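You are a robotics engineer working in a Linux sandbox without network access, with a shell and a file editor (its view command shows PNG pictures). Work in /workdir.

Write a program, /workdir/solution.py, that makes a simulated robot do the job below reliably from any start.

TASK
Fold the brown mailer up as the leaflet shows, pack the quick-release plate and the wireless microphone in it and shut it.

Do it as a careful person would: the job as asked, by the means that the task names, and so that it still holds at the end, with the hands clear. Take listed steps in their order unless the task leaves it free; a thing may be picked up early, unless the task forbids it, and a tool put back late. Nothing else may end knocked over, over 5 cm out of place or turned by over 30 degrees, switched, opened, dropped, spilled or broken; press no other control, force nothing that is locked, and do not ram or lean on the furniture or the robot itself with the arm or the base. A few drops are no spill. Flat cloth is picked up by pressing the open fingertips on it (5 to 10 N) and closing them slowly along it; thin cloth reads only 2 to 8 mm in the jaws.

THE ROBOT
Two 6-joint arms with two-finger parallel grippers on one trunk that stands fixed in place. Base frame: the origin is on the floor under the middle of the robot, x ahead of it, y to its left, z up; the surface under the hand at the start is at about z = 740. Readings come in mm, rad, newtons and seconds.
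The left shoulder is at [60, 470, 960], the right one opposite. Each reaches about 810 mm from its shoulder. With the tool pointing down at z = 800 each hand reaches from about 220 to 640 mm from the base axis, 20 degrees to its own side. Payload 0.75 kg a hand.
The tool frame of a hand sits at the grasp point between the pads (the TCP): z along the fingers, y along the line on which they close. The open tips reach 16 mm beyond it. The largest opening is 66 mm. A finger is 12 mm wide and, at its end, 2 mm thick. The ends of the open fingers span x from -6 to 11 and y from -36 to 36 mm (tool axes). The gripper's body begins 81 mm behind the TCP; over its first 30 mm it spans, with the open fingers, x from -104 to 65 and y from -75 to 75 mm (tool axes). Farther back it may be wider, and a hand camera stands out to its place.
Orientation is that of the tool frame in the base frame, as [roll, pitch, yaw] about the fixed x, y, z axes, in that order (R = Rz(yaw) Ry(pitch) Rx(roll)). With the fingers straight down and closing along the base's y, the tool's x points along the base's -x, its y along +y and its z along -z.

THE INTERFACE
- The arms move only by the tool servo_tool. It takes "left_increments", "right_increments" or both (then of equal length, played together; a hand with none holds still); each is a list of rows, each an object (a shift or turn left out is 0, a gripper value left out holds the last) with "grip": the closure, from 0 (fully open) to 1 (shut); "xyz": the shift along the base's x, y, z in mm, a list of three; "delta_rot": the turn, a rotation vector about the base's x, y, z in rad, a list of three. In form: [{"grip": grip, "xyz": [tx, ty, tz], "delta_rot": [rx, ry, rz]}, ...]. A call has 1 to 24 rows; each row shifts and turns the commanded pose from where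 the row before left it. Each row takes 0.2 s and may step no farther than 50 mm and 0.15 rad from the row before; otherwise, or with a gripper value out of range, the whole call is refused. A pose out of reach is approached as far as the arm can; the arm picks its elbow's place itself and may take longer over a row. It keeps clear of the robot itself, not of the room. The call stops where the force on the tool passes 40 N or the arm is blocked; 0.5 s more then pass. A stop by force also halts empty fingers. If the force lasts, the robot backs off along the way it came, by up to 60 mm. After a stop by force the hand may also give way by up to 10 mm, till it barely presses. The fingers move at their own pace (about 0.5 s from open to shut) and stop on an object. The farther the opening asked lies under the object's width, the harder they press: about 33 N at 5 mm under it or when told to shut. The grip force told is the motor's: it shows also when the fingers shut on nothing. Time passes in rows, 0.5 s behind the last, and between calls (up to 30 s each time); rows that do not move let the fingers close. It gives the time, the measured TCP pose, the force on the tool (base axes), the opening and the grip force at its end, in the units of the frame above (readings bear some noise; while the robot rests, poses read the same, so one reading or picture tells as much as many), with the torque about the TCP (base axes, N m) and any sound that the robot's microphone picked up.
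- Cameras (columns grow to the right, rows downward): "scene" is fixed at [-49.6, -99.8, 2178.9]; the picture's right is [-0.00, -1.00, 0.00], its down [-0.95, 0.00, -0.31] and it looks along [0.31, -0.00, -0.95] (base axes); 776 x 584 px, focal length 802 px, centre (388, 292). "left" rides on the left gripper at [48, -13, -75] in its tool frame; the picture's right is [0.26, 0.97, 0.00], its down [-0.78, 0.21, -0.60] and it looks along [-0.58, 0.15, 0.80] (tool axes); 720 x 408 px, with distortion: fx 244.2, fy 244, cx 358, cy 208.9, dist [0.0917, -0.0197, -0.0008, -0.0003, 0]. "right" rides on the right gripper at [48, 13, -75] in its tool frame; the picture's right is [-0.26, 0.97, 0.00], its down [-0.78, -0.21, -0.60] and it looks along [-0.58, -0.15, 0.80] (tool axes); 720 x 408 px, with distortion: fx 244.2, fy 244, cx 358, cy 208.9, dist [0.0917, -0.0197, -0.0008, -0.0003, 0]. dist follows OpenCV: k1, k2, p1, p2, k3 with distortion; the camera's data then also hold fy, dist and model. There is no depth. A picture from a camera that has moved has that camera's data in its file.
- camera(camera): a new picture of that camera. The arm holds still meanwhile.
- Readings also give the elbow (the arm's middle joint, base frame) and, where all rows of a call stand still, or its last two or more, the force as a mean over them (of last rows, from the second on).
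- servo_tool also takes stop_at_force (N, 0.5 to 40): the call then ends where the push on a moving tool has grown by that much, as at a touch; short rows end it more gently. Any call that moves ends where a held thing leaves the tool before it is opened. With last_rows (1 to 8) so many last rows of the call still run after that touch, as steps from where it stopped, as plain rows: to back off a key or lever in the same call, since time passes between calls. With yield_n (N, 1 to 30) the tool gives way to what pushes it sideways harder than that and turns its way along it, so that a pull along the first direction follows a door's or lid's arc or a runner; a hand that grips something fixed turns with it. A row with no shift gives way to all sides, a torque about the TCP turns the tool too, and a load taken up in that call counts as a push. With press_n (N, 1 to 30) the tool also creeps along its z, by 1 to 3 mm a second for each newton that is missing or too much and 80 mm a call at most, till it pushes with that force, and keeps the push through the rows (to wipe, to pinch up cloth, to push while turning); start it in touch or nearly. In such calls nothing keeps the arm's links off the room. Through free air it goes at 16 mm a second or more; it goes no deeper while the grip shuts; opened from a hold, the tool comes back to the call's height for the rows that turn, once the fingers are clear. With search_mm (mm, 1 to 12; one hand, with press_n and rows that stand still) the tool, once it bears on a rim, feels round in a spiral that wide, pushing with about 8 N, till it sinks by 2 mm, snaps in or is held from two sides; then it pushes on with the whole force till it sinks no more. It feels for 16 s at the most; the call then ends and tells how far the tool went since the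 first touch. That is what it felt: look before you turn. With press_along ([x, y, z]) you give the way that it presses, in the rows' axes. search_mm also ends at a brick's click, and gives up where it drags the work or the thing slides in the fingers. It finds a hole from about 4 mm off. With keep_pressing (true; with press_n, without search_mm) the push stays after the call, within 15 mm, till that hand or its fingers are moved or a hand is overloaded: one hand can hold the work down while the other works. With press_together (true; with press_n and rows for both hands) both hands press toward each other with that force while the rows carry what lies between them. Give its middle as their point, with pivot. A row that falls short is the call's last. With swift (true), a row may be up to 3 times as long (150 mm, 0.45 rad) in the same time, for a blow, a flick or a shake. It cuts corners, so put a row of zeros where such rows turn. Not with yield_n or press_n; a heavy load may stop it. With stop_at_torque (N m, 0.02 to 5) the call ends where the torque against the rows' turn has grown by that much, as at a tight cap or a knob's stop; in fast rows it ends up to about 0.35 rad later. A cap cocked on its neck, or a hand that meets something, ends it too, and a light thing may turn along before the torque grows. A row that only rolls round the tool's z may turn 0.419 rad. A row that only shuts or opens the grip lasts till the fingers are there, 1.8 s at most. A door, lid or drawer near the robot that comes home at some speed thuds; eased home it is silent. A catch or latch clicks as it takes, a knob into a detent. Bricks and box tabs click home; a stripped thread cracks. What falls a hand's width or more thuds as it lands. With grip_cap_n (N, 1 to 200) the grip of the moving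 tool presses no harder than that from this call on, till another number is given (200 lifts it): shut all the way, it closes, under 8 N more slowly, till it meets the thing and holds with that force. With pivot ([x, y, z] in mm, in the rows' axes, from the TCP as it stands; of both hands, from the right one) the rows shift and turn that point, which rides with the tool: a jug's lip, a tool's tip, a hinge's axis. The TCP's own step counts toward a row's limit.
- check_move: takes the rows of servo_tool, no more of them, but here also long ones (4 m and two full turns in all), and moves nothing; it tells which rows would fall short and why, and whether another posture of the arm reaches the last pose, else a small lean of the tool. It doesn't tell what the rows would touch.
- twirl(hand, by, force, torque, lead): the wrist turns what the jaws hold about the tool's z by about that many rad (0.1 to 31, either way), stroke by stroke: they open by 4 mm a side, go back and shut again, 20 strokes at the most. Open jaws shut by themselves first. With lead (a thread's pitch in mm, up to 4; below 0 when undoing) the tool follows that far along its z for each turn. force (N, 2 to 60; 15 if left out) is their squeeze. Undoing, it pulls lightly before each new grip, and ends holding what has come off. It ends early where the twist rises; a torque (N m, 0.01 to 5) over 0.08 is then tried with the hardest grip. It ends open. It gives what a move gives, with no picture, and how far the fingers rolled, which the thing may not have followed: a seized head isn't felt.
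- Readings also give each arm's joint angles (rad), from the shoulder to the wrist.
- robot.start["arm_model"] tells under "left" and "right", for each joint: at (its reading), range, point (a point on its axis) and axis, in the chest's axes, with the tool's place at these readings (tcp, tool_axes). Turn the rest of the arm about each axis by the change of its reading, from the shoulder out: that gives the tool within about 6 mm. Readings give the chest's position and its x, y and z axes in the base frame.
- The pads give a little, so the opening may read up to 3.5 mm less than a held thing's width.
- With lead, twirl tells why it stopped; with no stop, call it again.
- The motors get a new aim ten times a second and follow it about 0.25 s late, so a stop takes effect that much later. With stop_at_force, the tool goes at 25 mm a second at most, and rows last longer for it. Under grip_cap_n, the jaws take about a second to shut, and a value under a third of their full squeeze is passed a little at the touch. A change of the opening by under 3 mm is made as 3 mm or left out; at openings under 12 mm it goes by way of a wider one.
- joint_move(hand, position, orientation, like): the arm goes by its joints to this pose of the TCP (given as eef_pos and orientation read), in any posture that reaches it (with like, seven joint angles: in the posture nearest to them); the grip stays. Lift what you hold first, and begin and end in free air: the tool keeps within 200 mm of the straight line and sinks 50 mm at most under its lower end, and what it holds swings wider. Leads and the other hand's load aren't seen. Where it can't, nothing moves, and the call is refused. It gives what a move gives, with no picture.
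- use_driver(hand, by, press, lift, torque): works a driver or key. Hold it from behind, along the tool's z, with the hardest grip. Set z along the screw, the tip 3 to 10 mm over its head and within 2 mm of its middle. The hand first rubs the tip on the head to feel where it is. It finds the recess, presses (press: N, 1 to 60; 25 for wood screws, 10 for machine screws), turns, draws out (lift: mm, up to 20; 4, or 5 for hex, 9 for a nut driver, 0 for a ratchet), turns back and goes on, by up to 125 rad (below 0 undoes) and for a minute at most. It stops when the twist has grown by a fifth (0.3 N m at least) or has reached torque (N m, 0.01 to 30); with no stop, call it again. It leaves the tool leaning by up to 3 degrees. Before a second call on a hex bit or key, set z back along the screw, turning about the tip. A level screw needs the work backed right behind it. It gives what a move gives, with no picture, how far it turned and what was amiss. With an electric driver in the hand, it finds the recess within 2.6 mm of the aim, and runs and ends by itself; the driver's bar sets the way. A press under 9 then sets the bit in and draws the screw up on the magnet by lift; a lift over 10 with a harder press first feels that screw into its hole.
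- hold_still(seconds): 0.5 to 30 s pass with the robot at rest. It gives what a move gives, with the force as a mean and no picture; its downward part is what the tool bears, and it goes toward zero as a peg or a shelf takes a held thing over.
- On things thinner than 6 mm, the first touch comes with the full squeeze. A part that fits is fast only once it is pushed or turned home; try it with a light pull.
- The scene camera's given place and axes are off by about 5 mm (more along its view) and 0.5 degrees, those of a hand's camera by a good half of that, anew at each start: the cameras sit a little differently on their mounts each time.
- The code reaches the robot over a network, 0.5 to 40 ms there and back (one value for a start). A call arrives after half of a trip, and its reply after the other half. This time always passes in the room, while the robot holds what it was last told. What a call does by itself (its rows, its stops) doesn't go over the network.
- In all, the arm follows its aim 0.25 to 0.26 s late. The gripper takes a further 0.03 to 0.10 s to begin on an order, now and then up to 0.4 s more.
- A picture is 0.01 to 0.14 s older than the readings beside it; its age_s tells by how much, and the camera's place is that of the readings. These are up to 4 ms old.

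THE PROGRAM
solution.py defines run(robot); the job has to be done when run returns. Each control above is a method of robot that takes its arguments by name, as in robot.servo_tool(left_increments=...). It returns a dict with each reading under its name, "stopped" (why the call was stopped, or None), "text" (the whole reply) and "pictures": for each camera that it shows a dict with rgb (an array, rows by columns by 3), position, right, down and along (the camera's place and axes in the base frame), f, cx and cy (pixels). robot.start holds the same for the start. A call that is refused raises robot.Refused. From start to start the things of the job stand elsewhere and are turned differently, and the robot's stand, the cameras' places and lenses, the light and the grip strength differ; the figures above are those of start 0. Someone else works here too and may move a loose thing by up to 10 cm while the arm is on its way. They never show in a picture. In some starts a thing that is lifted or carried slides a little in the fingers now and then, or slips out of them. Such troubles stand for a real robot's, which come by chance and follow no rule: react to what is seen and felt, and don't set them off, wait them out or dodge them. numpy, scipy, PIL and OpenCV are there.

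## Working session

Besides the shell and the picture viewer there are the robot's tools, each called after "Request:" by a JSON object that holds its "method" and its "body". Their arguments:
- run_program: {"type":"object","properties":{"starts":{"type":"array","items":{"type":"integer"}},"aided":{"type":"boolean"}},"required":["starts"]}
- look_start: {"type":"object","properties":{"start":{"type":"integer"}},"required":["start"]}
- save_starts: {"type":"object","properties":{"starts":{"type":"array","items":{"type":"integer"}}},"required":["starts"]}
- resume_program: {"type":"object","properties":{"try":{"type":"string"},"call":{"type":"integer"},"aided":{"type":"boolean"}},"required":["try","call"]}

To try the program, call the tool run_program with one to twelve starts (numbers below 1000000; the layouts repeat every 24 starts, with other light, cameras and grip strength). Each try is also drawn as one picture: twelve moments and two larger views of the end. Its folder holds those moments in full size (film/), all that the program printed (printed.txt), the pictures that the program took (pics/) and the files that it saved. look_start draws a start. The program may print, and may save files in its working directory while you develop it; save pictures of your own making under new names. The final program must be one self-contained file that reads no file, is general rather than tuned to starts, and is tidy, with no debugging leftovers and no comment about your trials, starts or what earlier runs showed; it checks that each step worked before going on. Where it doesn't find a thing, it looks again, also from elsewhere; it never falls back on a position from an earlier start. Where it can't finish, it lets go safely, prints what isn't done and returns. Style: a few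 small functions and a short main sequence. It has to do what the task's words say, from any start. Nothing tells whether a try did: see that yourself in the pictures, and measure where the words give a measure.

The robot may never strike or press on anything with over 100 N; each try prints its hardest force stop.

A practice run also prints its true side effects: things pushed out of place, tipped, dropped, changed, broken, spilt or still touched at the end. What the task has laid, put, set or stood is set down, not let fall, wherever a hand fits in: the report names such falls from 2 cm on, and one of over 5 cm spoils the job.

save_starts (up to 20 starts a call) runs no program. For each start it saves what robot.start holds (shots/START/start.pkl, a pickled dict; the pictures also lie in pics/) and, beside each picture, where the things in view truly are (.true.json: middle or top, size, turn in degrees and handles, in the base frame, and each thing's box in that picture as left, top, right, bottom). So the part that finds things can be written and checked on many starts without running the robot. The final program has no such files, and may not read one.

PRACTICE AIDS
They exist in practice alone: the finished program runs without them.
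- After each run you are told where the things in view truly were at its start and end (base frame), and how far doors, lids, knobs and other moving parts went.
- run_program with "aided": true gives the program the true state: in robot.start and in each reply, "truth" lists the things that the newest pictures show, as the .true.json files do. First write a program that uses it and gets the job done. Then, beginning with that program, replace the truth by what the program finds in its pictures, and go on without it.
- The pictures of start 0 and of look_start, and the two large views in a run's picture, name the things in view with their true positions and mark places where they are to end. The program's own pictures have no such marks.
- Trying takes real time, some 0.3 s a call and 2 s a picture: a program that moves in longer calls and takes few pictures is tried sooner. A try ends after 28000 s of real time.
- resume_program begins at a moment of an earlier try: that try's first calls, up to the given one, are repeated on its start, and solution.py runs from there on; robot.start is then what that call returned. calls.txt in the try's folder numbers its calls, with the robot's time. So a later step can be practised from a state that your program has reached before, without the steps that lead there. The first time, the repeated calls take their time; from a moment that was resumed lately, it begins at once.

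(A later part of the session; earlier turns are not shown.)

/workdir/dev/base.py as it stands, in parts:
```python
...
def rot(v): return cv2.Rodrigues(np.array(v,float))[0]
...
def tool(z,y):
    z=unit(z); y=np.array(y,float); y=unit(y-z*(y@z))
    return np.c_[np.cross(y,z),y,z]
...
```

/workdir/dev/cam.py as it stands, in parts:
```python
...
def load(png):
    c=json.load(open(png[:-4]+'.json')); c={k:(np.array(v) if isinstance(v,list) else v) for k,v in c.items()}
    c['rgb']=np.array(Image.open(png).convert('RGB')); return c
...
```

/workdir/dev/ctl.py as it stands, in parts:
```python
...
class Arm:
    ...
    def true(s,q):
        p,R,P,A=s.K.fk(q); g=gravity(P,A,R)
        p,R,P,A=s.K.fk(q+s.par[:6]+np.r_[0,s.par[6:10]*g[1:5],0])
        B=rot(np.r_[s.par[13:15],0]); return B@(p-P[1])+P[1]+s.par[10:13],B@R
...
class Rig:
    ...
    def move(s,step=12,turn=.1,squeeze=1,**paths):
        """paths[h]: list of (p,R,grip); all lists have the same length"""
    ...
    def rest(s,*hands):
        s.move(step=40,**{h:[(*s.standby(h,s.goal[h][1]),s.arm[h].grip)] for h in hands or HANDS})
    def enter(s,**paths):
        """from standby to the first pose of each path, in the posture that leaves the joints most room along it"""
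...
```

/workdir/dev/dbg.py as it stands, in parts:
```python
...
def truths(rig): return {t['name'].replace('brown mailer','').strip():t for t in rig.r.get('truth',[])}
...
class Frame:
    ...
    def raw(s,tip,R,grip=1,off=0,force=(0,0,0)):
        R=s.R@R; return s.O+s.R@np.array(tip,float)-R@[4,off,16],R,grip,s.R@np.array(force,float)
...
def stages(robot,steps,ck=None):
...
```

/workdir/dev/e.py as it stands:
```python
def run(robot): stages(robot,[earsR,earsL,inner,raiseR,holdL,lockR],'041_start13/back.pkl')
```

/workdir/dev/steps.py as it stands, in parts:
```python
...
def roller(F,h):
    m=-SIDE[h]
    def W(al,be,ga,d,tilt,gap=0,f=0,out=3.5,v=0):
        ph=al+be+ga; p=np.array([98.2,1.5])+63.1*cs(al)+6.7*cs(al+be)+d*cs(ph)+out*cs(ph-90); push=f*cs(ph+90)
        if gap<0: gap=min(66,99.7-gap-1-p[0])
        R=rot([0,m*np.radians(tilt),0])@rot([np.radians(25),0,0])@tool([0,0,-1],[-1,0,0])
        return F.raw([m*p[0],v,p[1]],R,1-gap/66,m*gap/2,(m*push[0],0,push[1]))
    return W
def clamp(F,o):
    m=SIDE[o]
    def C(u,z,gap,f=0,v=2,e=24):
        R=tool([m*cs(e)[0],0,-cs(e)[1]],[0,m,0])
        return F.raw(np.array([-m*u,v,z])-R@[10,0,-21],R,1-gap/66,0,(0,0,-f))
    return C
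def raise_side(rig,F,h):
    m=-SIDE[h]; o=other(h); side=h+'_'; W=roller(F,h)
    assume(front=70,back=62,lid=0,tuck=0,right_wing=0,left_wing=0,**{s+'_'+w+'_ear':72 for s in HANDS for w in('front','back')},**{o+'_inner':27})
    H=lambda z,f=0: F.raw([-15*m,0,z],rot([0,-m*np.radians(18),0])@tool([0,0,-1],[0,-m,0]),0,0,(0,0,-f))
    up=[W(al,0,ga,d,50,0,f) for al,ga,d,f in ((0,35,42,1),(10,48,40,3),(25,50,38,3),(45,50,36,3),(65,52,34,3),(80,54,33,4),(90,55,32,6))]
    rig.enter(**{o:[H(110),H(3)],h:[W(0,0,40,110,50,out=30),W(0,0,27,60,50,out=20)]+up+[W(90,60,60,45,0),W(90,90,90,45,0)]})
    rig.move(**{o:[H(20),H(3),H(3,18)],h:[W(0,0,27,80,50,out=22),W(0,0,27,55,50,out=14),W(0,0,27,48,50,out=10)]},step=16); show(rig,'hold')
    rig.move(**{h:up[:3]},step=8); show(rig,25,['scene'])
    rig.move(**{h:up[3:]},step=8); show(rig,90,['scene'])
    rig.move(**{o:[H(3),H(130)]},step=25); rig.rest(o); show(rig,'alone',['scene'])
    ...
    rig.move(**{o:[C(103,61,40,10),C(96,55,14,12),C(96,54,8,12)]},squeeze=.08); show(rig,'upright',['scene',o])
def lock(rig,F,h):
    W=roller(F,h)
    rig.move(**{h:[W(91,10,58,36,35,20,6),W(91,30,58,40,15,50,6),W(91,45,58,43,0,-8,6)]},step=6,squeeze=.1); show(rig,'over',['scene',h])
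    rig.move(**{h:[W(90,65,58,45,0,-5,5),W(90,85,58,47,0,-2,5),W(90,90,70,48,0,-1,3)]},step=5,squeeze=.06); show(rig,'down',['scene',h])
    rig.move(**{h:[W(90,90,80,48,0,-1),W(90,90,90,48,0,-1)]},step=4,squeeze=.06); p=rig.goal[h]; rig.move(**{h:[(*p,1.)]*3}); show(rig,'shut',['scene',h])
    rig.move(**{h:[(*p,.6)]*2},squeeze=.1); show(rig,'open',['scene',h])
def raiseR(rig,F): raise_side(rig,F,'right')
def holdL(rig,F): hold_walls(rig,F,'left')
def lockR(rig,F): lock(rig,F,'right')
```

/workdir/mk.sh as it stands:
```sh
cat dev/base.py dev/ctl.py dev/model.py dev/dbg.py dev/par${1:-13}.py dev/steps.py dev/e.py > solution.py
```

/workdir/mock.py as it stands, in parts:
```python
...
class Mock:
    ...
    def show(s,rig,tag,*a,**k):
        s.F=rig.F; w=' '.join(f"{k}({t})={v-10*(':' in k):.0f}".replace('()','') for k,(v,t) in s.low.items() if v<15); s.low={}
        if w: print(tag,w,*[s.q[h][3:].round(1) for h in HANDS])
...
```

```bash
cd /workdir; python3 - <<'E'
s=open('dev/steps.py').read()
s=s.replace("@rot([np.radians(25),0,0])@","@rot([np.radians(np.interp(tilt,[0,12,25,45],[24,18,3,0])),0,0])@").replace("out=3.5,v=0","out=3,v=-6")
s=s.replace(",50,0,f) for",",45,0,f) for").replace("110,50,out","110,45,out").replace("60,50,out","60,45,out").replace("80,50,out","80,45,out").replace("55,50,out","55,45,out").replace("48,50,out","48,45,out")
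open('dev/steps.py','w').write(s)
E
sh mk.sh; python3 mock.py | grep -v update | tail -12
```

```text
out J4r=11 [0.9 0.8 1.5] [-2.8 -0.9 -1.4]
## earsL call 85 t 57.40000000000001
## inner call 95 t 73.19999999999999
## raiseR call 103 t 92.4
upright l:left wing(rail)=4 [-1.4 -0.9  0.7] [ 1.1  0.8 -0.2]
## holdL call 107 t 100.70000000000002
over r:tuck(dummy)=-1 l:left wing(rail)=4 [-1.4 -0.9  0.7] [-0.5  0.8  1.3]
down l:left wing(rail)=4 [-1.4 -0.9  0.7] [-0.5  0.7  1.3]
shut l:left wing(rail)=4 [-1.4 -0.9  0.7] [-0.6  0.7  1.3]
open l:left wing(rail)=4 [-1.4 -0.9  0.7] [-0.6  0.7  1.3]
## lockR call 112 t 111.00000000000001
time 111 calls 54
```

```bash
cd /workdir; sed -i 's/\[24,18,3,0\]/[26,23,8,0]/' dev/steps.py; sh mk.sh; python3 mock.py | grep -v update | tail -7
```

```text
## holdL call 107 t 100.70000000000002
over r:tuck(dummy)=3 l:left wing(rail)=4 [-1.4 -0.9  0.7] [-0.6  0.8  1.3]
down l:left wing(rail)=4 [-1.4 -0.9  0.7] [-0.6  0.7  1.4]
shut l:left wing(rail)=4 [-1.4 -0.9  0.7] [-0.6  0.7  1.4]
open l:left wing(rail)=4 [-1.4 -0.9  0.7] [-0.6  0.7  1.4]
## lockR call 112 t 110.80000000000003
time 111 calls 54
```

Request:
{"method": "resume_program", "body": {"try": "041_start13", "call": 59, "aided": true}}

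```text
start 13: the program ran to its end; ended at 222 s after 66 calls; force stops 1, the hardest at 40 N; side effects: return box right inner is still touched; return box left front ear is still touched; return box left back ear is still touched; picture: runs/042_start13/film.png
truly, at the start (base frame, mm): brown mailer middle [287.0, -17.0, 741.0], turned -85.0 degrees; quick-release plate middle [507.0, 217.0, 748.0], turned 1.0 degrees; brown mailer inside top [291.0, -17.0, 743.0], turned -85.0 degrees; wireless microphone middle [451.0, -298.0, 749.0], turned 132.0 degrees; brown mailer left back ear middle [367.0, 113.0, 741.0], turned to 0.0 degrees (shut 90.0, open 0.0); brown mailer left lid wing middle [461.0, 110.0, 741.0], turned to 0.0 degrees (shut 90.0, open 0.0); brown mailer left wall top middle [272.0, 147.0, 741.0], turned to 0.0 degrees (shut 90.0, open 0.0); brown mailer left inner wall middle [269.0, 181.0, 741.0], turned to 0.0 degrees (shut 90.0, open 0.0); brown mailer left outer wall middle [275.0, 112.0, 741.0], turned to 0.0 degrees (shut 90.0, open 0.0); brown mailer back wall middle [380.0, -9.0, 741.0], turned to -0.0 degrees (shut 90.0, open 0.0); brown mailer lid middle [470.0, 0.0, 741.0], turned to -0.0 degrees (shut 90.0, open 0.0); brown mailer left front ear middle [184.0, 97.0, 741.0], turned to -0.0 degrees (shut 90.0, open 0.0); brown mailer tuck flap middle [558.0, 7.0, 741.0], turned to -0.0 degrees (shut 90.0, open 0.0); brown mailer right inner wall middle [305.0, -215.0, 741.0], turned to 0.0 degrees (shut 90.0, open 0.0); brown mailer right wall top middle [302.0, -181.0, 741.0], turned to 0.0 degrees (shut 90.0, open 0.0); brown mailer right outer wall middle [298.0, -147.0, 741.0], turned to 0.0 degrees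 (shut 90.0, open 0.0)
truly, at the end (base frame, mm): brown mailer middle [423.0, -3.0, 741.0], turned -89.0 degrees; quick-release plate middle [404.0, 432.0, 748.0], turned 90.0 degrees; brown mailer inside top [427.0, -3.0, 743.0], turned -89.0 degrees; wireless microphone middle [401.0, -432.0, 749.0], turned 91.0 degrees; brown mailer right inner wall middle [425.0, -93.0, 803.0], turned to 101.1 degrees (shut 90.0, open 0.0); brown mailer left front ear middle [386.0, 90.0, 773.0], turned to 94.1 degrees (shut 90.0, open 0.0); brown mailer left back ear middle [458.0, 93.0, 774.0], turned to 88.2 degrees (shut 90.0, open 0.0); brown mailer right wall top middle [425.0, -124.0, 804.0], turned to 16.6 degrees (shut 90.0, open 0.0); brown mailer right front ear middle [389.0, -100.0, 773.0], turned to 87.4 degrees (shut 90.0, open 0.0); brown mailer right outer wall middle [425.0, -112.0, 771.0], turned to 69.2 degrees (shut 90.0, open 0.0); brown mailer right back ear middle [461.0, -99.0, 774.0], turned to 86.7 degrees (shut 90.0, open 0.0); brown mailer left outer wall middle [421.0, 127.0, 742.0], turned to 0.4 degrees (shut 90.0, open 0.0); brown mailer right lid wing middle [496.0, -112.0, 865.0], turned to 0.0 degrees (shut 90.0, open 0.0); brown mailer left lid wing middle [493.0, 109.0, 865.0], turned to 0.2 degrees (shut 90.0, open 0.0); brown mailer left wall top middle [420.0, 162.0, 742.0], turned to 0.9 degrees (shut 90.0, open 0.0); brown mailer front wall middle [360.0, -4.0, 773.0], turned to 87.7 degrees (shut 90.0, open 0.0)
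truly, parts that move: brown mailer left back ear turns from 90 (shut) to 0 (open) degrees: 0 at the start, -16.2 to 142.8 on the way, 88.2 at the end; brown mailer left lid wing turns from 90 (shut) to 0 (open) degrees: 0 at the start, 0 to 0.3 on the way, 0.2 at the end; brown mailer left wall top turns from 90 (shut) to 0 (open) degrees: 0 at the start, 0 to 12.3 on the way, 0.9 at the end; brown mailer left inner wall turns from 90 (shut) to 0 (open) degrees: 0 at the start, 0 to 47.2 on the way, 20.1 at the end; brown mailer left outer wall turns from 90 (shut) to 0 (open) degrees: 0 at the start, -0.2 to 0.5 on the way, 0.4 at the end; brown mailer back wall turns from 90 (shut) to 0 (open) degrees: -0 at the start, -0.1 to 88.6 on the way, 86.2 at the end; brown mailer lid turns from 90 (shut) to 0 (open) degrees: -0 at the start, -0.3 to 0.3 on the way, -0.1 at the end; brown mailer left front ear turns from 90 (shut) to 0 (open) degrees: -0 at the start, -15.6 to 152.8 on the way, 94.1 at the end
.0] -89.0 0 | F66 lfe1 rfe76 rbe72 | l[-1,-1,-3]F[9,-5,-3] r[-1,-2,-3]F[10,2,-1]
## earsR call 75 t 137.9
hold [425.0, -3.0, 741.0] -89.0 0 | F66 B60 lfe1 rfe75 rbe72 | l[0,2,-2]F[-6,6,5] r[-3,-1,1]F[9,11,19]
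90 [425.0, -3.0, 741.0] -89.0 0 | F66 B60 lfe87 rfe75 rbe72 | l[-2,-2,-1]F[-9,7,5] r[-3,-1,1]F[8,10,21]
148 [425.0, -4.0, 741.0] -89.0 0 | F66 B60 lfe153 rfe75 rbe72 | l[-4,-2,-2]F[-7,8,6] r[-3,-1,1]F[8,10,20]
90 [425.0, -4.0, 741.0] -89.0 0 | F66 B61 lfe77 lbe89 rfe75 rbe72 | l[-2,-2,0]F[11,-5,-8] r[-3,-1,1]F[5,6,19]
148 [425.0, -4.0, 741.0] -89.0 0 | F66 B60 lfe77 lbe143 rfe75 rbe72 | l[1,0,-1]F[-9,8,5] r[-3,-1,1]F[5,7,20]
out [425.0, -3.0, 741.0] -89.0 0 | F66 lfe77 lbe72 rfe75 rbe72 | l[-2,-1,-2]F[11,-3,-1] r[-1,2,-3]F[8,6,-2]
## earsL call 91 t 167.4
('in', {'left': 0.8, 'right': -1.3}) [425.0, -4.0, 742.0] -89.0 0 | lfe77 lbe72 rfe75 rbe72 | l[1,4,1]F[-12,12,6] r[2,-6,0]F[-13,-14,10]
up [427.0, -3.0, 741.0] -90.0 0 | lfe77 lbe72 rfe75 rbe71 lt12 li47 rt13 ri47 | l[3,5,4]F[8,1,0] r[3,-4,5]F[10,0,2]
off [421.0, -3.0, 741.0] -89.0 0 | lfe77 lbe72 rfe75 rbe71 lt1 li20 rt1 ri20 | l[2,-1,0]F[-3,2,-6] r[1,0,0]F[-2,-3,-6]
## inner call 102 t 187.2
hold [422.0, -4.0, 741.0] -89.0 0 | F66 B60 lfe77 lbe72 rfe75 rbe71 lt1 ri20 | l[-1,1,1]F[8,-6,21] r[1,-7,-3]F[-10,-10,7]
25 [422.0, -4.0, 741.0] -89.0 0 | F66 B60 lfe77 lbe72 rfe75 rbe71 lt1 ro21 rt12 ri43 | l[-1,2,1]F[6,-5,22] r[0,0,0]F[-2,-2,-6]
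90 [422.0, -3.0, 741.0] -89.0 0 | F66 B59 lfe77 lbe72 rfe92 rbe92 lt1 ro91 rt11 ri40 | l[-1,2,1]F[5,-5,22] r[-1,1,-2]F[-7,-7,5]
alone [422.0, -3.0, 741.0] -89.0 0 | F66 B59 lfe77 lbe72 rfe95 rbe94 li20 ro92 rt11 ri40 | l[-2,-1,-1]F[9,-5,-3] r[-2,3,-3]F[-5,-5,5]
## raiseR call 113 t 207.3
touch [422.0, -3.0, 741.0] -89.0 0 | F66 lfe78 lbe72 rfe96 rbe95 lt1 li20 ro93 rt11 ri40 | l[0,0,3]F[4,-1,14] r[-2,4,-3]F[-1,-3,4]
upright [422.0, -3.0, 741.0] -89.0 0 | F88 B86 lfe93 lbe87 rbe90 lt1 ro90 rt14 ri42 | l[-1,0,-2]F[-5,4,14]w6 r[-2,3,-4]F[-2,-3,5]
## holdL call 121 t 217.3
over [422.0, -3.0, 741.0] -89.0 0 | F88 lfe93 lbe87 rfe87 rbe87 lt1 ro68 rt17 ri101 | l[-1,-1,-2]F[-6,4,14]w6 r[-2,2,6]F[-9,-9,13]
NEWS stops so far 1, the hardest at 40 N
NEWS stopped in row 5 (right hand) the force on the tool passed its limit at 40 N (the readings are from after the stop); the commanded pose is now the measured one
STOP stopped in row 5 (right hand): the force on the tool passed its limit at 40 N (the readings are from after the stop); the commanded pose is now the measured one []
```

```bash
cd /workdir; ls runs/042_start13/pics | tail -12; ls runs/042_start13/film; cat crop.py
```

```text
143_scene.json
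143_scene.png
144_left.json
144_left.png
146_scene.json
146_scene.png
147_left.json
147_left.png
149_scene.json
149_scene.png
150_right.json
150_right.png
00_15s.png
01_35s.png
02_59s.png
03_77s.png
04_96s.png
05_112s.png
06_131s.png
07_151s.png
08_167s.png
09_193s.png
10_214s.png
11_222s.png
import sys,cv2,numpy as np,glob
# crop.py out x0 y0 x1 y1 scale files...
o=sys.argv[1]; x0,y0,x1,y1=map(int,sys.argv[2:6]); k=float(sys.argv[6]); I=[]
for f in sys.argv[7:]:
    im=cv2.imread(f)[y0:y1,x0:x1]; im=(255*(im/255.)**.7).astype(np.uint8); I.append(cv2.resize(im,None,fx=k,fy=k,interpolation=cv2.INTER_CUBIC))
n=2 if len(I)>2 else len(I)
while len(I)%n: I.append(I[0]*0)
cv2.imwrite(o,np.vstack([np.hstack(I[i:i+n]) for i in range(0,len(I),n)]))
```

View /workdir/runs/042_start13/film.png

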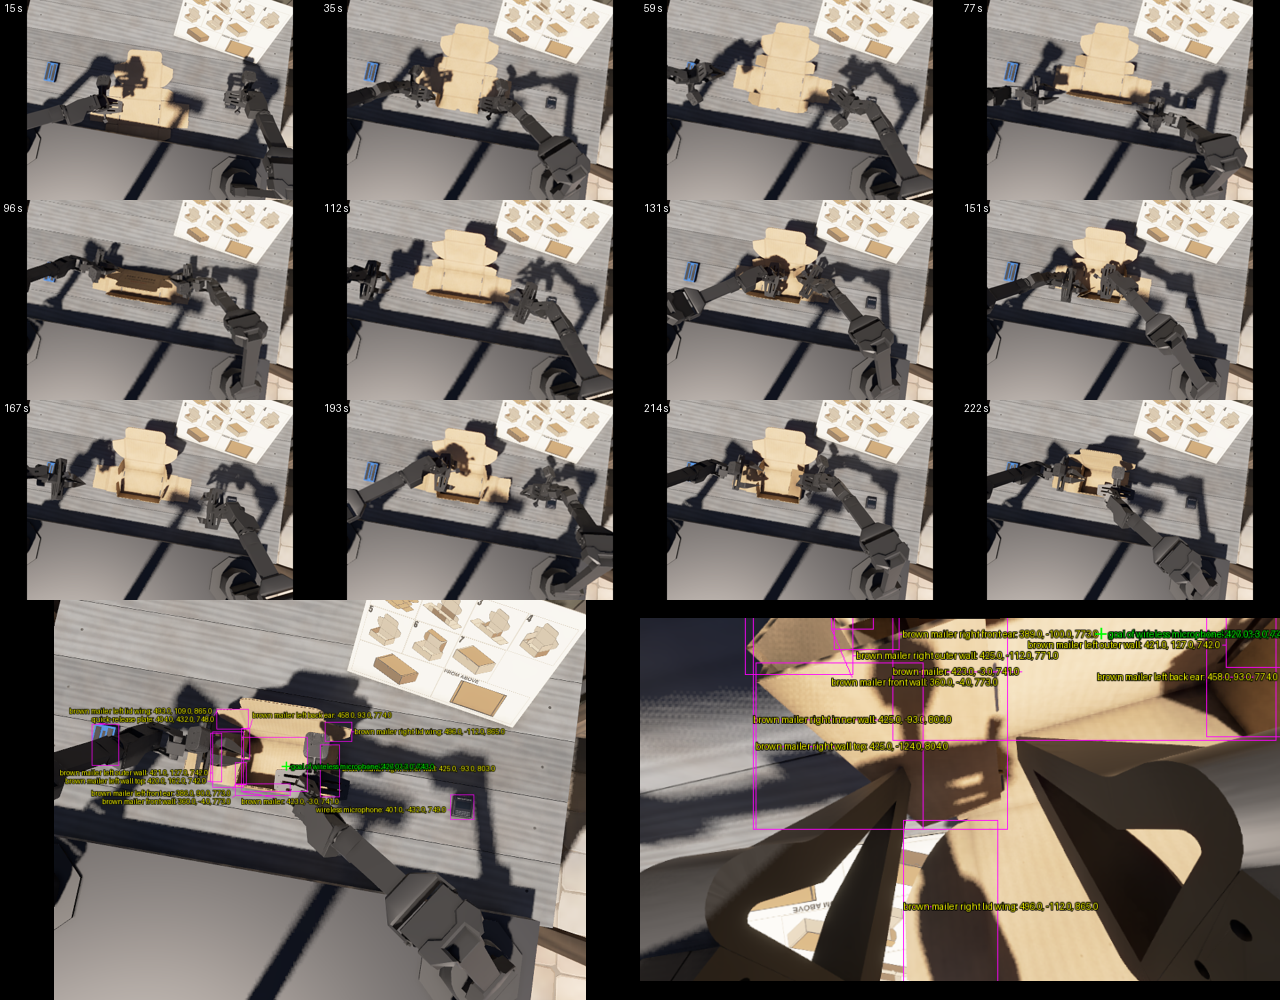

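```bash
cd /workdir
python3 - <<'E'
s=open('dev/steps.py').read()
a=s.index("def lock("); b=s.index("def raiseR")
s=s[:a]+'''def lock(rig,F,h):
    W=roller(F,h)
    rig.move(**{h:[W(91,0,55,32,t,0,6) for t in (25,12,0)]+[W(91,0,55,32,0,44,6)]},step=6,squeeze=.06); show(rig,'spread',['scene'])
    rig.move(**{h:[W(92,20,50,38,0,-10,6),W(92,45,48,45,0,-8,6),W(92,65,48,50,0,-5,6)]},step=5,squeeze=.06); show(rig,'over',['scene',h])
    rig.move(**{h:[W(90,85,50,50,0,-2,5),W(90,90,65,50,0,-1,3)]},step=5,squeeze=.06); show(rig,'down',['scene',h])
    rig.move(**{h:[W(90,90,78,50,0,-1),W(90,90,90,50,0,-1)]},step=4,squeeze=.06); show(rig,'near',['scene']); p=rig.goal[h]; rig.move(**{h:[(*p,1.)]*3}); show(rig,'shut',['scene',h])
    rig.move(**{h:[(*p,.6)]*2},squeeze=.1); show(rig,'open',['scene',h])
'''+s[b:]
open('dev/steps.py','w').write(s)
open('dev/e.py','w').write("def run(robot): stages(robot,[lockR],'042_start13/holdL.pkl')\n")
E
sh mk.sh; python3 mock.py | grep -v update | tail -7
```

```text
## lockR call 127 t 14.200000000000001
time 14 calls 7
```

Request:
{"method": "resume_program", "body": {"try": "042_start13", "call": 121, "aided": true}}

```text
start 13: the program ran to its end; ended at 234 s after 16 calls; force stops 0; side effects: return box left front ear is still touched; return box left back ear is still touched; picture: runs/043_start13/film.png
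truly, at the start (base frame, mm): brown mailer middle [287.0, -17.0, 741.0], turned -85.0 degrees; quick-release plate middle [507.0, 217.0, 748.0], turned 1.0 degrees; brown mailer inside top [291.0, -17.0, 743.0], turned -85.0 degrees; wireless microphone middle [451.0, -298.0, 749.0], turned 132.0 degrees; brown mailer left back ear middle [367.0, 113.0, 741.0], turned to 0.0 degrees (shut 90.0, open 0.0); brown mailer left lid wing middle [461.0, 110.0, 741.0], turned to 0.0 degrees (shut 90.0, open 0.0); brown mailer left wall top middle [272.0, 147.0, 741.0], turned to 0.0 degrees (shut 90.0, open 0.0); brown mailer left inner wall middle [269.0, 181.0, 741.0], turned to 0.0 degrees (shut 90.0, open 0.0); brown mailer left outer wall middle [275.0, 112.0, 741.0], turned to 0.0 degrees (shut 90.0, open 0.0); brown mailer back wall middle [380.0, -9.0, 741.0], turned to -0.0 degrees (shut 90.0, open 0.0); brown mailer lid middle [470.0, 0.0, 741.0], turned to -0.0 degrees (shut 90.0, open 0.0); brown mailer left front ear middle [184.0, 97.0, 741.0], turned to -0.0 degrees (shut 90.0, open 0.0); brown mailer tuck flap middle [558.0, 7.0, 741.0], turned to -0.0 degrees (shut 90.0, open 0.0); brown mailer right inner wall middle [305.0, -215.0, 741.0], turned to 0.0 degrees (shut 90.0, open 0.0); brown mailer right wall top middle [302.0, -181.0, 741.0], turned to 0.0 degrees (shut 90.0, open 0.0); brown mailer right outer wall middle [298.0, -147.0, 741.0], turned to 0.0 degrees (shut 90.0, open 0.0)
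truly, at the end (base frame, mm): brown mailer middle [421.0, -3.0, 741.0], turned -90.0 degrees; quick-release plate middle [404.0, 432.0, 748.0], turned 90.0 degrees; brown mailer inside top [425.0, -3.0, 743.0], turned -90.0 degrees; wireless microphone middle [401.0, -432.0, 749.0], turned 91.0 degrees; brown mailer right inner wall middle [422.0, -94.0, 776.0], turned to 109.1 degrees (shut 90.0, open 0.0); brown mailer right outer wall middle [422.0, -101.0, 773.0], turned to 89.9 degrees (shut 90.0, open 0.0); brown mailer right front ear middle [386.0, -98.0, 773.0], turned to 89.6 degrees (shut 90.0, open 0.0); brown mailer right wall top middle [422.0, -98.0, 806.0], turned to 69.5 degrees (shut 90.0, open 0.0); brown mailer right back ear middle [458.0, -97.0, 773.0], turned to 89.6 degrees (shut 90.0, open 0.0); brown mailer left back ear middle [456.0, 93.0, 773.0], turned to 88.9 degrees (shut 90.0, open 0.0); brown mailer left front ear middle [385.0, 91.0, 773.0], turned to 91.8 degrees (shut 90.0, open 0.0); brown mailer left outer wall middle [420.0, 127.0, 742.0], turned to 0.2 degrees (shut 90.0, open 0.0); brown mailer left lid wing middle [490.0, 108.0, 865.0], turned to 0.2 degrees (shut 90.0, open 0.0); brown mailer left wall top middle [420.0, 162.0, 742.0], turned to 0.8 degrees (shut 90.0, open 0.0); brown mailer front wall middle [358.0, -3.0, 773.0], turned to 86.4 degrees (shut 90.0, open 0.0); brown mailer back wall middle [484.0, -2.0, 773.0], turned to 86.9 degrees (shut 90.0, open 0.0)
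truly, parts that move: brown mailer left back ear turns from 90 (shut) to 0 (open) degrees: 0 at the start, -3 to 143.4 on the way, 88.9 at the end; brown mailer left lid wing turns from 90 (shut) to 0 (open) degrees: 0 at the start, 0 to 0.3 on the way, 0.2 at the end; brown mailer left wall top turns from 90 (shut) to 0 (open) degrees: 0 at the start, 0 to 12.6 on the way, 0.8 at the end; brown mailer left inner wall turns from 90 (shut) to 0 (open) degrees: 0 at the start, 0 to 46.5 on the way, 19.8 at the end; brown mailer left outer wall turns from 90 (shut) to 0 (open) degrees: 0 at the start, 0 to 0.5 on the way, 0.2 at the end; brown mailer back wall turns from 90 (shut) to 0 (open) degrees: -0 at the start, -0 to 86.9 on the way, 86.9 at the end; brown mailer lid turns from 90 (shut) to 0 (open) degrees: -0 at the start, -0.3 to -0 on the way, -0.2 at the end; brown mailer left front ear turns from 90 (shut) to 0 (open) degrees: -0 at the start, -0 to 152.6 on the way, 91.8 at the end
spread [420.0, -2.0, 741.0] -90.0 0 | F86 B86 lfe92 lbe89 rbe90 lt1 ro90 rt14 ri43 | l[-1,-1,-2]F[-7,4,16]w5 r[-4,4,0]F[7,11,0]
over [421.0, -2.0, 741.0] -90.0 0 | F86 lfe92 lbe90 rfe90 rbe90 lt1 ro90 rt68 ri55 | l[-1,-2,-2]F[-7,4,16]w5 r[0,-5,-6]F[-7,-10,4]
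down [421.0, -2.0, 741.0] -90.0 0 | F86 B86 lfe93 lbe90 rfe89 rbe89 lt1 ro89 rt94 ri68 | l[-1,-2,-2]F[-6,3,15]w5 r[1,-4,-3]F[2,4,5]
near [421.0, -3.0, 741.0] -90.0 0 | F86 B87 lfe91 lbe88 rfe90 rbe90 lt1 ro90 rt69 ri109 | l[-1,-2,-2]F[-4,3,13]w5 r[1,1,4]F[3,7,-1]
shut [421.0, -3.0, 742.0] -90.0 0 | F86 B87 lfe92 lbe89 rfe90 rbe90 lt1 ro90 rt70 ri110 | l[-1,-2,-2]F[-4,2,14]w5 r[1,1,4]F[7,9,-3]w8
open [421.0, -3.0, 741.0] -90.0 0 | F86 B87 lfe92 lbe89 rfe90 rbe90 lt1 ro90 rt70 ri109 | l[-1,-2,-2]F[-4,2,14]w5 r[1,1,4]F[0,0,0]
## lockR call 137 t 234.0
```

```bash
cd /workdir; tail -22 runs/043_start13/calls.txt | cut -c1-260; ls runs/043_start13 runs/043_start13/pics
```

```text
116 214.3 s servo_tool
117 214.3 s camera
118 214.4 s camera
119 217.4 s servo_tool
120 217.4 s camera
121 217.5 s camera
122 222.8 s servo_tool
123 222.8 s camera
124 225.7 s servo_tool
125 225.7 s camera
126 225.8 s camera
127 227.9 s servo_tool
128 228.0 s camera
129 228.0 s camera
130 230.5 s servo_tool
131 230.6 s camera
132 231.7 s servo_tool
133 231.8 s camera
134 231.8 s camera
135 234.0 s servo_tool
136 234.1 s camera
137 234.1 s camera
runs/043_start13:
calls.txt
film
film.png
lockR.pkl
pics
printed.txt
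solution.py

runs/043_start13/pics:
154_left.json
154_left.png
157_scene.json
157_scene.png
159_scene.json
159_scene.png
160_right.json
160_right.png
162_scene.json
162_scene.png
163_right.json
163_right.png
165_scene.json
165_scene.png
167_scene.json
167_scene.png
168_right.json
168_right.png
170_scene.json
170_scene.png
171_right.json
171_right.png
```

View /workdir/runs/043_start13/film.png

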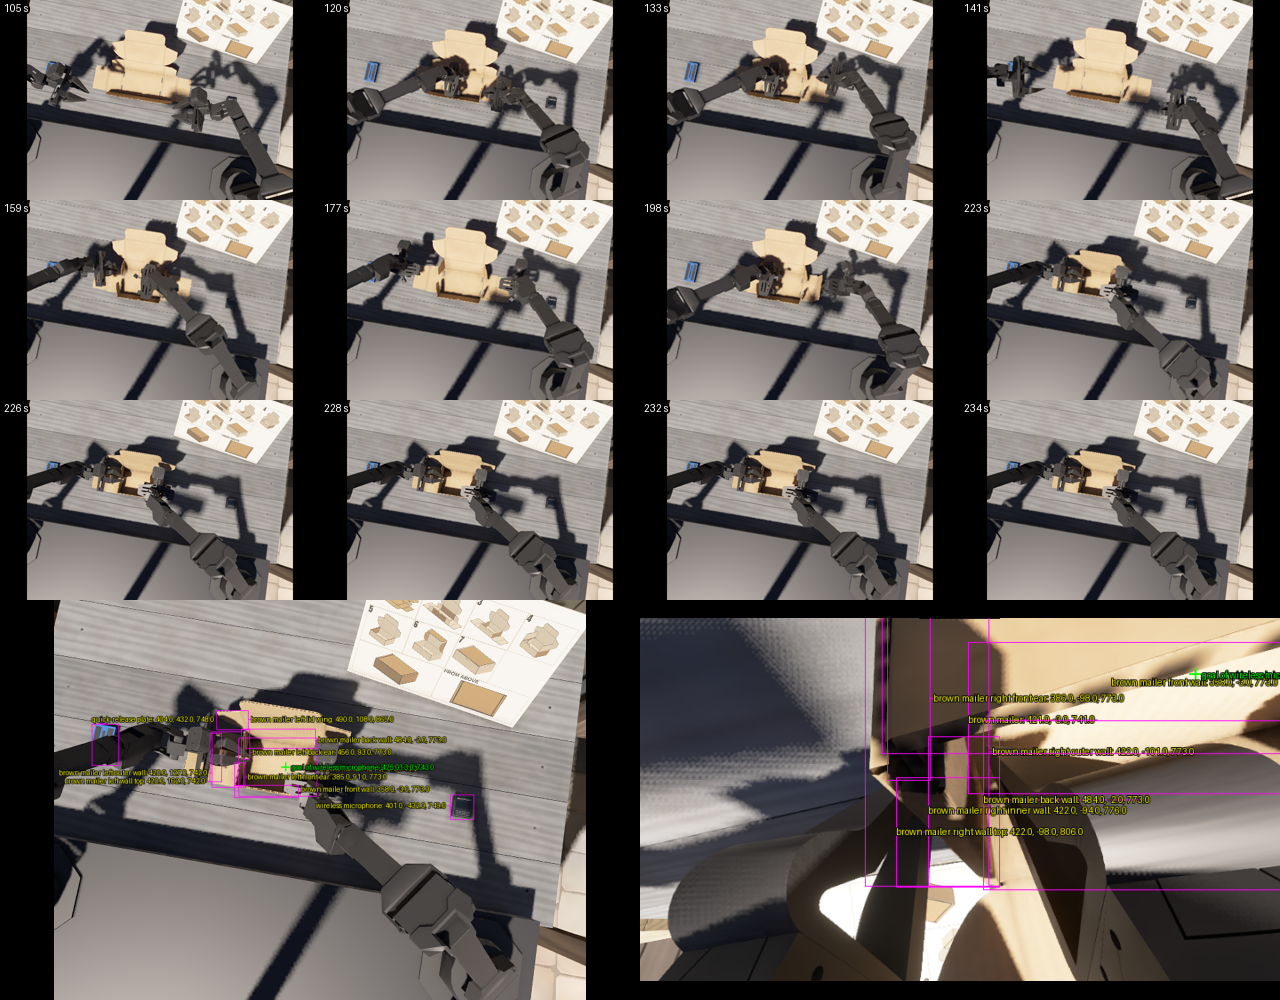

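```bash
cd /workdir
cat >> dev/steps.py <<'E'
def seat(rig,F,h='right'):
    m=-SIDE[h]
    P=lambda z,g=1,f=0,u=94: F.raw([m*u,-6,z],rot([np.radians(26),0,0])@tool([0,0,-1],[-1,0,0]),g,0,(0,0,-f))
    rig.move(**{h:[P(16,.6,u=95),P(85,.6),P(85),P(85),P(72)]},step=15)
    for f in (10,20,30):
        rig.move(**{h:[P(69,1,f)]}); show(rig,f,['scene'])
    print(rig.r['text'][:1500])
    rig.move(**{h:[P(72),P(90)]}); show(rig,'off',['scene',h])
E
echo "def run(robot): stages(robot,[seat],'043_start13/lockR.pkl')" > dev/e.py; sh mk.sh; python3 mock.py | grep -v update | tail -7
```

```text
## seat call 142 t 6.7
time 7 calls 6
```

Request:
{"method": "resume_program", "body": {"try": "043_start13", "call": 137, "aided": true}}

```text
start 13: the program ran to its end; ended at 242 s after 10 calls; force stops 0; side effects: return box left front ear is still touched; return box left back ear is still touched; picture: runs/044_start13/film.png
truly, at the start (base frame, mm): brown mailer middle [287.0, -17.0, 741.0], turned -85.0 degrees; quick-release plate middle [507.0, 217.0, 748.0], turned 1.0 degrees; brown mailer inside top [291.0, -17.0, 743.0], turned -85.0 degrees; wireless microphone middle [451.0, -298.0, 749.0], turned 132.0 degrees; brown mailer left back ear middle [367.0, 113.0, 741.0], turned to 0.0 degrees (shut 90.0, open 0.0); brown mailer left lid wing middle [461.0, 110.0, 741.0], turned to 0.0 degrees (shut 90.0, open 0.0); brown mailer left wall top middle [272.0, 147.0, 741.0], turned to 0.0 degrees (shut 90.0, open 0.0); brown mailer left inner wall middle [269.0, 181.0, 741.0], turned to 0.0 degrees (shut 90.0, open 0.0); brown mailer left outer wall middle [275.0, 112.0, 741.0], turned to 0.0 degrees (shut 90.0, open 0.0); brown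 mailer back wall middle [380.0, -9.0, 741.0], turned to -0.0 degrees (shut 90.0, open 0.0); brown mailer lid middle [470.0, 0.0, 741.0], turned to -0.0 degrees (shut 90.0, open 0.0); brown mailer left front ear middle [184.0, 97.0, 741.0], turned to -0.0 degrees (shut 90.0, open 0.0); brown mailer tuck flap middle [558.0, 7.0, 741.0], turned to -0.0 degrees (shut 90.0, open 0.0); brown mailer right inner wall middle [305.0, -215.0, 741.0], turned to 0.0 degrees (shut 90.0, open 0.0); brown mailer right wall top middle [302.0, -181.0, 741.0], turned to 0.0 degrees (shut 90.0, open 0.0); brown mailer right outer wall middle [298.0, -147.0, 741.0], turned to 0.0 degrees (shut 90.0, open 0.0)
truly, at the end (base frame, mm): brown mailer middle [421.0, -3.0, 741.0], turned -90.0 degrees; quick-release plate middle [404.0, 432.0, 748.0], turned 90.0 degrees; brown mailer inside top [425.0, -3.0, 743.0], turned -90.0 degrees; wireless microphone middle [401.0, -432.0, 749.0], turned 91.0 degrees; brown mailer right wall top middle [422.0, -98.0, 806.0], turned to 69.6 degrees (shut 90.0, open 0.0); brown mailer left back ear middle [456.0, 93.0, 773.0], turned to 89.1 degrees (shut 90.0, open 0.0); brown mailer left front ear middle [385.0, 91.0, 773.0], turned to 92.0 degrees (shut 90.0, open 0.0); brown mailer right inner wall middle [422.0, -94.0, 776.0], turned to 108.7 degrees (shut 90.0, open 0.0); brown mailer left outer wall middle [421.0, 127.0, 742.0], turned to 0.2 degrees (shut 90.0, open 0.0); brown mailer right outer wall middle [422.0, -101.0, 773.0], turned to 89.8 degrees (shut 90.0, open 0.0); brown mailer right lid wing middle [491.0, -113.0, 865.0], turned to 0.0 degrees (shut 90.0, open 0.0); brown mailer right back ear middle [458.0, -98.0, 773.0], turned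 to 89.6 degrees (shut 90.0, open 0.0); brown mailer left lid wing middle [489.0, 108.0, 865.0], turned to 0.2 degrees (shut 90.0, open 0.0); brown mailer left wall top middle [420.0, 162.0, 742.0], turned to 0.8 degrees (shut 90.0, open 0.0); brown mailer back wall middle [484.0, -2.0, 773.0], turned to 87.0 degrees (shut 90.0, open 0.0); brown mailer front wall middle [358.0, -3.0, 773.0], turned to 86.5 degrees (shut 90.0, open 0.0)
truly, parts that move: brown mailer left back ear turns from 90 (shut) to 0 (open) degrees: 0 at the start, 0 to 89.7 on the way, 89.1 at the end; brown mailer left lid wing turns from 90 (shut) to 0 (open) degrees: 0 at the start, 0 to 0.2 on the way, 0.2 at the end; brown mailer left wall top turns from 90 (shut) to 0 (open) degrees: 0 at the start, 0 to 0.9 on the way, 0.8 at the end; brown mailer left inner wall turns from 90 (shut) to 0 (open) degrees: 0 at the start, 0 to 0 on the way, 0 at the end; brown mailer left outer wall turns from 90 (shut) to 0 (open) degrees: 0 at the start, 0 to 0.2 on the way, 0.2 at the end; brown mailer back wall turns from 90 (shut) to 0 (open) degrees: -0 at the start, -0 to 87 on the way, 87 at the end; brown mailer lid turns from 90 (shut) to 0 (open) degrees: -0 at the start, -0 to -0 on the way, -0 at the end; brown mailer left front ear turns from 90 (shut) to 0 (open) degrees: -0 at the start, -0 to 92.6 on the way, 92 at the end
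10 [421.0, -3.0, 741.0] -90.0 0 | B87 lfe92 lbe89 rfe90 rbe90 lt1 ro90 rt70 ri109 | l[0,-2,-2]F[-3,1,13]w5 r[0,-1,-2]F[5,8,15]
20 [421.0, -3.0, 741.0] -90.0 0 | B87 lfe92 lbe89 rfe90 rbe90 lt1 ro90 rt70 ri109 | l[0,-2,-2]F[-2,0,14]w5 r[0,-1,-2]F[8,8,20]
30 [421.0, -3.0, 741.0] -90.0 0 | B87 lfe92 lbe89 rfe90 rbe90 lt1 ro90 rt70 ri108 | l[0,-2,-2]F[-3,1,14]w5 r[0,-2,-1]F[13,16,28]
time: 240.1
left_eef_pos: [417.9, 80.0, 794.3]
left_orientation: [3.088, 1.1, 1.489]
left_ft_force: [-2.8, 1.2, 14.0]
left_wrist_torque: [-0.01, 0.05, -0.19]
left_width: 5.4
left_finger_force: 0.0
left_joint angles: [0.531, 0.771, 0.0, 1.778, -1.435, -0.904, 0.641]
left_elbow: [277.0, 343.2, 1134.0]
right_eef_pos: [418.5, -104.7, 825.4]
right_orientation: [-3.112, 0.459, 3.142]
right_ft_force: [12.7, 16.3, 27.5]
right_wrist_torque: [-0.06, 0.09, -0.17]
right_width: 0.0
right_finger_force: 19.8
right_joint angles: [0.942, 0.581, 0.0, 1.607, -0.562, 0.78, 1.319]
right_elbow: [186.0, -297.1, 1178.0]
right joints allow a turn about the tool's z of: [1.745, -4.363]
chest position: [-0.3, 0.2, 959.9]
chest axes: [[1.0, 0.0, 0.0005], [0.0, 1.0, -0.0001], [-0.0005, 0.0001, 1.0]]
off [421.0, -3.0, 741.0] -90.0 0 | F86 B87 lfe92 lbe89 rbe90 lt1 ro90 rt70 ri109 | l[-1,-2,-2]F[-3,1,15]w5 r[1,1,0]F[-1,-2,-8]
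## seat call 147 t 241.9
```

```bash
cd /workdir; ls runs/044_start13/pics; python3 - <<'E'
import json,glob
f=sorted(glob.glob('shots/13/pics/*.true.json'))
for t in json.load(open(f[1] if 'scene' in f[1] else f[-1]))['things']:
    if 'right' in t['name'] or t['name']=='brown mailer' or 'inside' in t['name']: print({k:v for k,v in t.items() if k!='box'})
E
python3 crop.py v/a.png 0 0 720 408 1.5 $(ls runs/044_start13/pics/*right.png | tail -1)
```

```text
173_right.json
173_right.png
176_scene.json
176_scene.png
178_scene.json
178_scene.png
180_scene.json
180_scene.png
182_scene.json
182_scene.png
183_right.json
183_right.png
{'name': 'brown mailer', 'centre': [287.0, -17.0, 741.0], 'size': [196.0, 123.0, 3.0], 'yaw': -85.0, 'tilt': 0, 'foot_top_z': [740.0, 743.0]}
{'name': 'brown mailer inside', 'top': [291.0, -17.0, 743.0], 'size': [152.0, 96.0], 'yaw': -85.0}
{'name': 'brown mailer right inner wall', 'centre': [305.0, -215.0, 741.0], 'handles': [[307.0, -239.0, 741.0]], 'moves': 'turns', 'axis': [-1.0, -0.09, 0.0], 'pivot': [302.0, -184.0, 741.0], 'now': 0.0, 'shut_open': [90.0, 0.0]}
{'name': 'brown mailer right wall top', 'centre': [302.0, -181.0, 741.0], 'moves': 'turns', 'axis': [-1.0, -0.09, 0.0], 'pivot': [301.0, -178.0, 741.0], 'now': 0.0, 'shut_open': [90.0, 0.0]}
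{'name': 'brown mailer right outer wall', 'centre': [298.0, -147.0, 741.0], 'moves': 'turns', 'axis': [-1.0, -0.09, 0.0], 'pivot': [296.0, -115.0, 741.0], 'now': 0.0, 'shut_open': [90.0, 0.0]}
```

View /workdir/v/a.png

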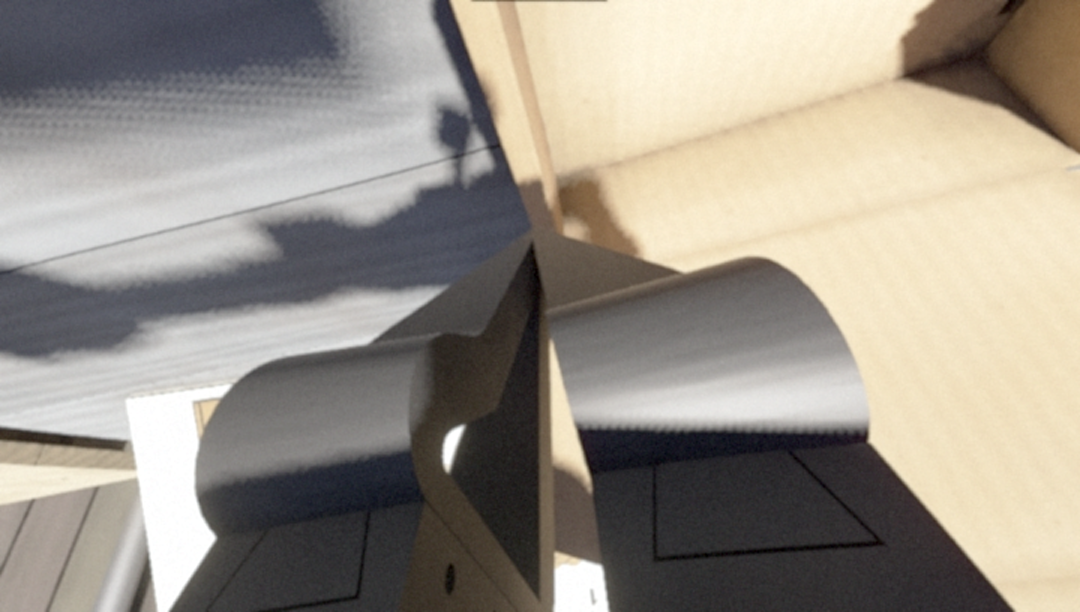

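```bash
cd /workdir; cat >> dev/steps.py <<'E'
def release(rig,F,o='left'):
    C=clamp(F,o); rig.move(**{o:[C(96,56,8),C(100,85,8),C(130,130,8)]},step=16); rig.rest(); show(rig,'released',['scene'])
def peek(rig,F,o='left'):
    m=SIDE[o]; P=lambda u,z,g=0: F.raw([m*u,-15,z],rot([0,-m*np.radians(10),0])@tool([0,0,-1],[0,m,0]),g)
    rig.enter(**{o:[P(30,130),P(30,30)]}); rig.move(**{o:[P(35,30)]},step=25); show(rig,'peek',[o]); rig.move(**{o:[P(30,130)]},step=25); rig.rest(o)
E
echo "def run(robot): stages(robot,[release,peek],'044_start13/seat.pkl')" > dev/e.py; sh mk.sh; python3 mock.py | grep -v update | tail -7
```

```text
## release call 149 t 4.0
## peek call 154 t 13.600000000000001
time 14 calls 8
```

Request:
{"method": "resume_program", "body": {"try": "044_start13", "call": 147, "aided": true}}

```text
start 13: the program ran to its end; ended at 258 s after 9 calls; force stops 0; side effects: none; picture: runs/045_start13/film.png
truly, at the start (base frame, mm): brown mailer middle [287.0, -17.0, 741.0], turned -85.0 degrees; quick-release plate middle [507.0, 217.0, 748.0], turned 1.0 degrees; brown mailer inside top [291.0, -17.0, 743.0], turned -85.0 degrees; wireless microphone middle [451.0, -298.0, 749.0], turned 132.0 degrees; brown mailer left back ear middle [367.0, 113.0, 741.0], turned to 0.0 degrees (shut 90.0, open 0.0); brown mailer left lid wing middle [461.0, 110.0, 741.0], turned to 0.0 degrees (shut 90.0, open 0.0); brown mailer left wall top middle [272.0, 147.0, 741.0], turned to 0.0 degrees (shut 90.0, open 0.0); brown mailer left inner wall middle [269.0, 181.0, 741.0], turned to 0.0 degrees (shut 90.0, open 0.0); brown mailer left outer wall middle [275.0, 112.0, 741.0], turned to 0.0 degrees (shut 90.0, open 0.0); brown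 mailer back wall middle [380.0, -9.0, 741.0], turned to -0.0 degrees (shut 90.0, open 0.0); brown mailer lid middle [470.0, 0.0, 741.0], turned to -0.0 degrees (shut 90.0, open 0.0); brown mailer left front ear middle [184.0, 97.0, 741.0], turned to -0.0 degrees (shut 90.0, open 0.0); brown mailer tuck flap middle [558.0, 7.0, 741.0], turned to -0.0 degrees (shut 90.0, open 0.0); brown mailer right inner wall middle [305.0, -215.0, 741.0], turned to 0.0 degrees (shut 90.0, open 0.0); brown mailer right wall top middle [302.0, -181.0, 741.0], turned to 0.0 degrees (shut 90.0, open 0.0); brown mailer right outer wall middle [298.0, -147.0, 741.0], turned to 0.0 degrees (shut 90.0, open 0.0)
truly, at the end (base frame, mm): brown mailer middle [421.0, -3.0, 741.0], turned -90.0 degrees; quick-release plate middle [404.0, 432.0, 748.0], turned 90.0 degrees; brown mailer inside top [425.0, -3.0, 743.0], turned -90.0 degrees; wireless microphone middle [401.0, -432.0, 749.0], turned 91.0 degrees; brown mailer left inner wall middle [420.0, 194.0, 753.0], turned to 19.6 degrees (shut 90.0, open 0.0); brown mailer left wall top middle [420.0, 162.0, 742.0], turned to 0.8 degrees (shut 90.0, open 0.0); brown mailer right wall top middle [422.0, -138.0, 795.0], turned to 44.8 degrees (shut 90.0, open 0.0); brown mailer left front ear middle [375.0, 98.0, 779.0], turned to 77.1 degrees (shut 90.0, open 0.0); brown mailer left outer wall middle [420.0, 127.0, 742.0], turned to 0.2 degrees (shut 90.0, open 0.0); brown mailer right inner wall middle [422.0, -109.0, 809.0], turned to 62.3 degrees (shut 90.0, open 0.0); brown mailer right lid wing middle [534.0, -113.0, 854.0], turned to 0.0 degrees (shut 90.0, open 0.0); brown mailer right outer wall middle [422.0, -120.0, 767.0],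 turned to 53.0 degrees (shut 90.0, open 0.0); brown mailer left back ear middle [470.0, 101.0, 780.0], turned to 72.1 degrees (shut 90.0, open 0.0); brown mailer right back ear middle [471.0, -106.0, 780.0], turned to 72.7 degrees (shut 90.0, open 0.0); brown mailer right front ear middle [376.0, -105.0, 778.0], turned to 75.7 degrees (shut 90.0, open 0.0); brown mailer left lid wing middle [533.0, 108.0, 854.0], turned to 0.2 degrees (shut 90.0, open 0.0)
truly, parts that move: brown mailer left back ear turns from 90 (shut) to 0 (open) degrees: 0 at the start, 0 to 89.1 on the way, 72.1 at the end; brown mailer left lid wing turns from 90 (shut) to 0 (open) degrees: 0 at the start, 0 to 0.2 on the way, 0.2 at the end; brown mailer left wall top turns from 90 (shut) to 0 (open) degrees: 0 at the start, 0 to 0.8 on the way, 0.8 at the end; brown mailer left inner wall turns from 90 (shut) to 0 (open) degrees: 0 at the start, 0 to 19.6 on the way, 19.6 at the end; brown mailer left outer wall turns from 90 (shut) to 0 (open) degrees: 0 at the start, 0 to 0.2 on the way, 0.2 at the end; brown mailer back wall turns from 90 (shut) to 0 (open) degrees: -0 at the start, -0 to 87 on the way, 66 at the end; brown mailer lid turns from 90 (shut) to 0 (open) degrees: -0 at the start, -0.8 to -0 on the way, -0.8 at the end; brown mailer left front ear turns from 90 (shut) to 0 (open) degrees: -0 at the start, -0 to 92 on the way, 77.1 at the end
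released [421.0, -3.0, 741.0] -90.0 0 | F85 lfe77 lbe72 lt1 li20 ro90 rt70 ri109 L-1 | l[-2,0,-4]F[9,-5,-2] r[-2,2,-3]F[10,6,-1]
## release call 150 t 246.4
peek [421.0, -3.0, 742.0] -90.0 0 | F74 B71 lfe77 lbe72 rfe79 rbe76 ro55 rt45 ri63 L-1 | l[-2,2,-6]F[0,1,4] r[-3,0,-3]F[7,4,-2]
## peek call 156 t 258.1
```

```bash
cd /workdir
python3 - <<'E'
s=open('dev/steps.py').read()
s=s[:s.index('def seat')]+s[s.index('def release'):]
s+='''def seat(rig,F,h='right'):
    m=-SIDE[h]
    P=lambda t,g=1,z=12: F.raw([m*(95+.5*t*0),-6,z],rot([0,m*np.radians(t),0])@rot([np.radians(26),0,0])@tool([0,0,-1],[-1,0,0]),g,0)
    def tell(tag): show(rig,tag,['scene']); T=truths(rig); print([T[n]['now'] for n in ('right outer wall','right wall top','right inner wall') if n in T],rig.r[h+'_width'])
    rig.move(**{h:[P(-6,.6),P(-6,1),P(-6,1)]},squeeze=.1); tell(-6)
    rig.move(**{h:[P(-12,1)]}); tell(-12)
    rig.move(**{h:[P(-6,.6),P(0,.6)]},squeeze=.1); tell('open')
'''
open('dev/steps.py','w').write(s)
E
echo "def run(robot): stages(robot,[seat],'043_start13/lockR.pkl')" > dev/e.py; sh mk.sh; python3 mock.py | grep -v update | tail -7
```

```text
[] 0.0
[] 0.0
[] 26.400000000000002
## seat call 140 t 4.5
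time 4 calls 4
```

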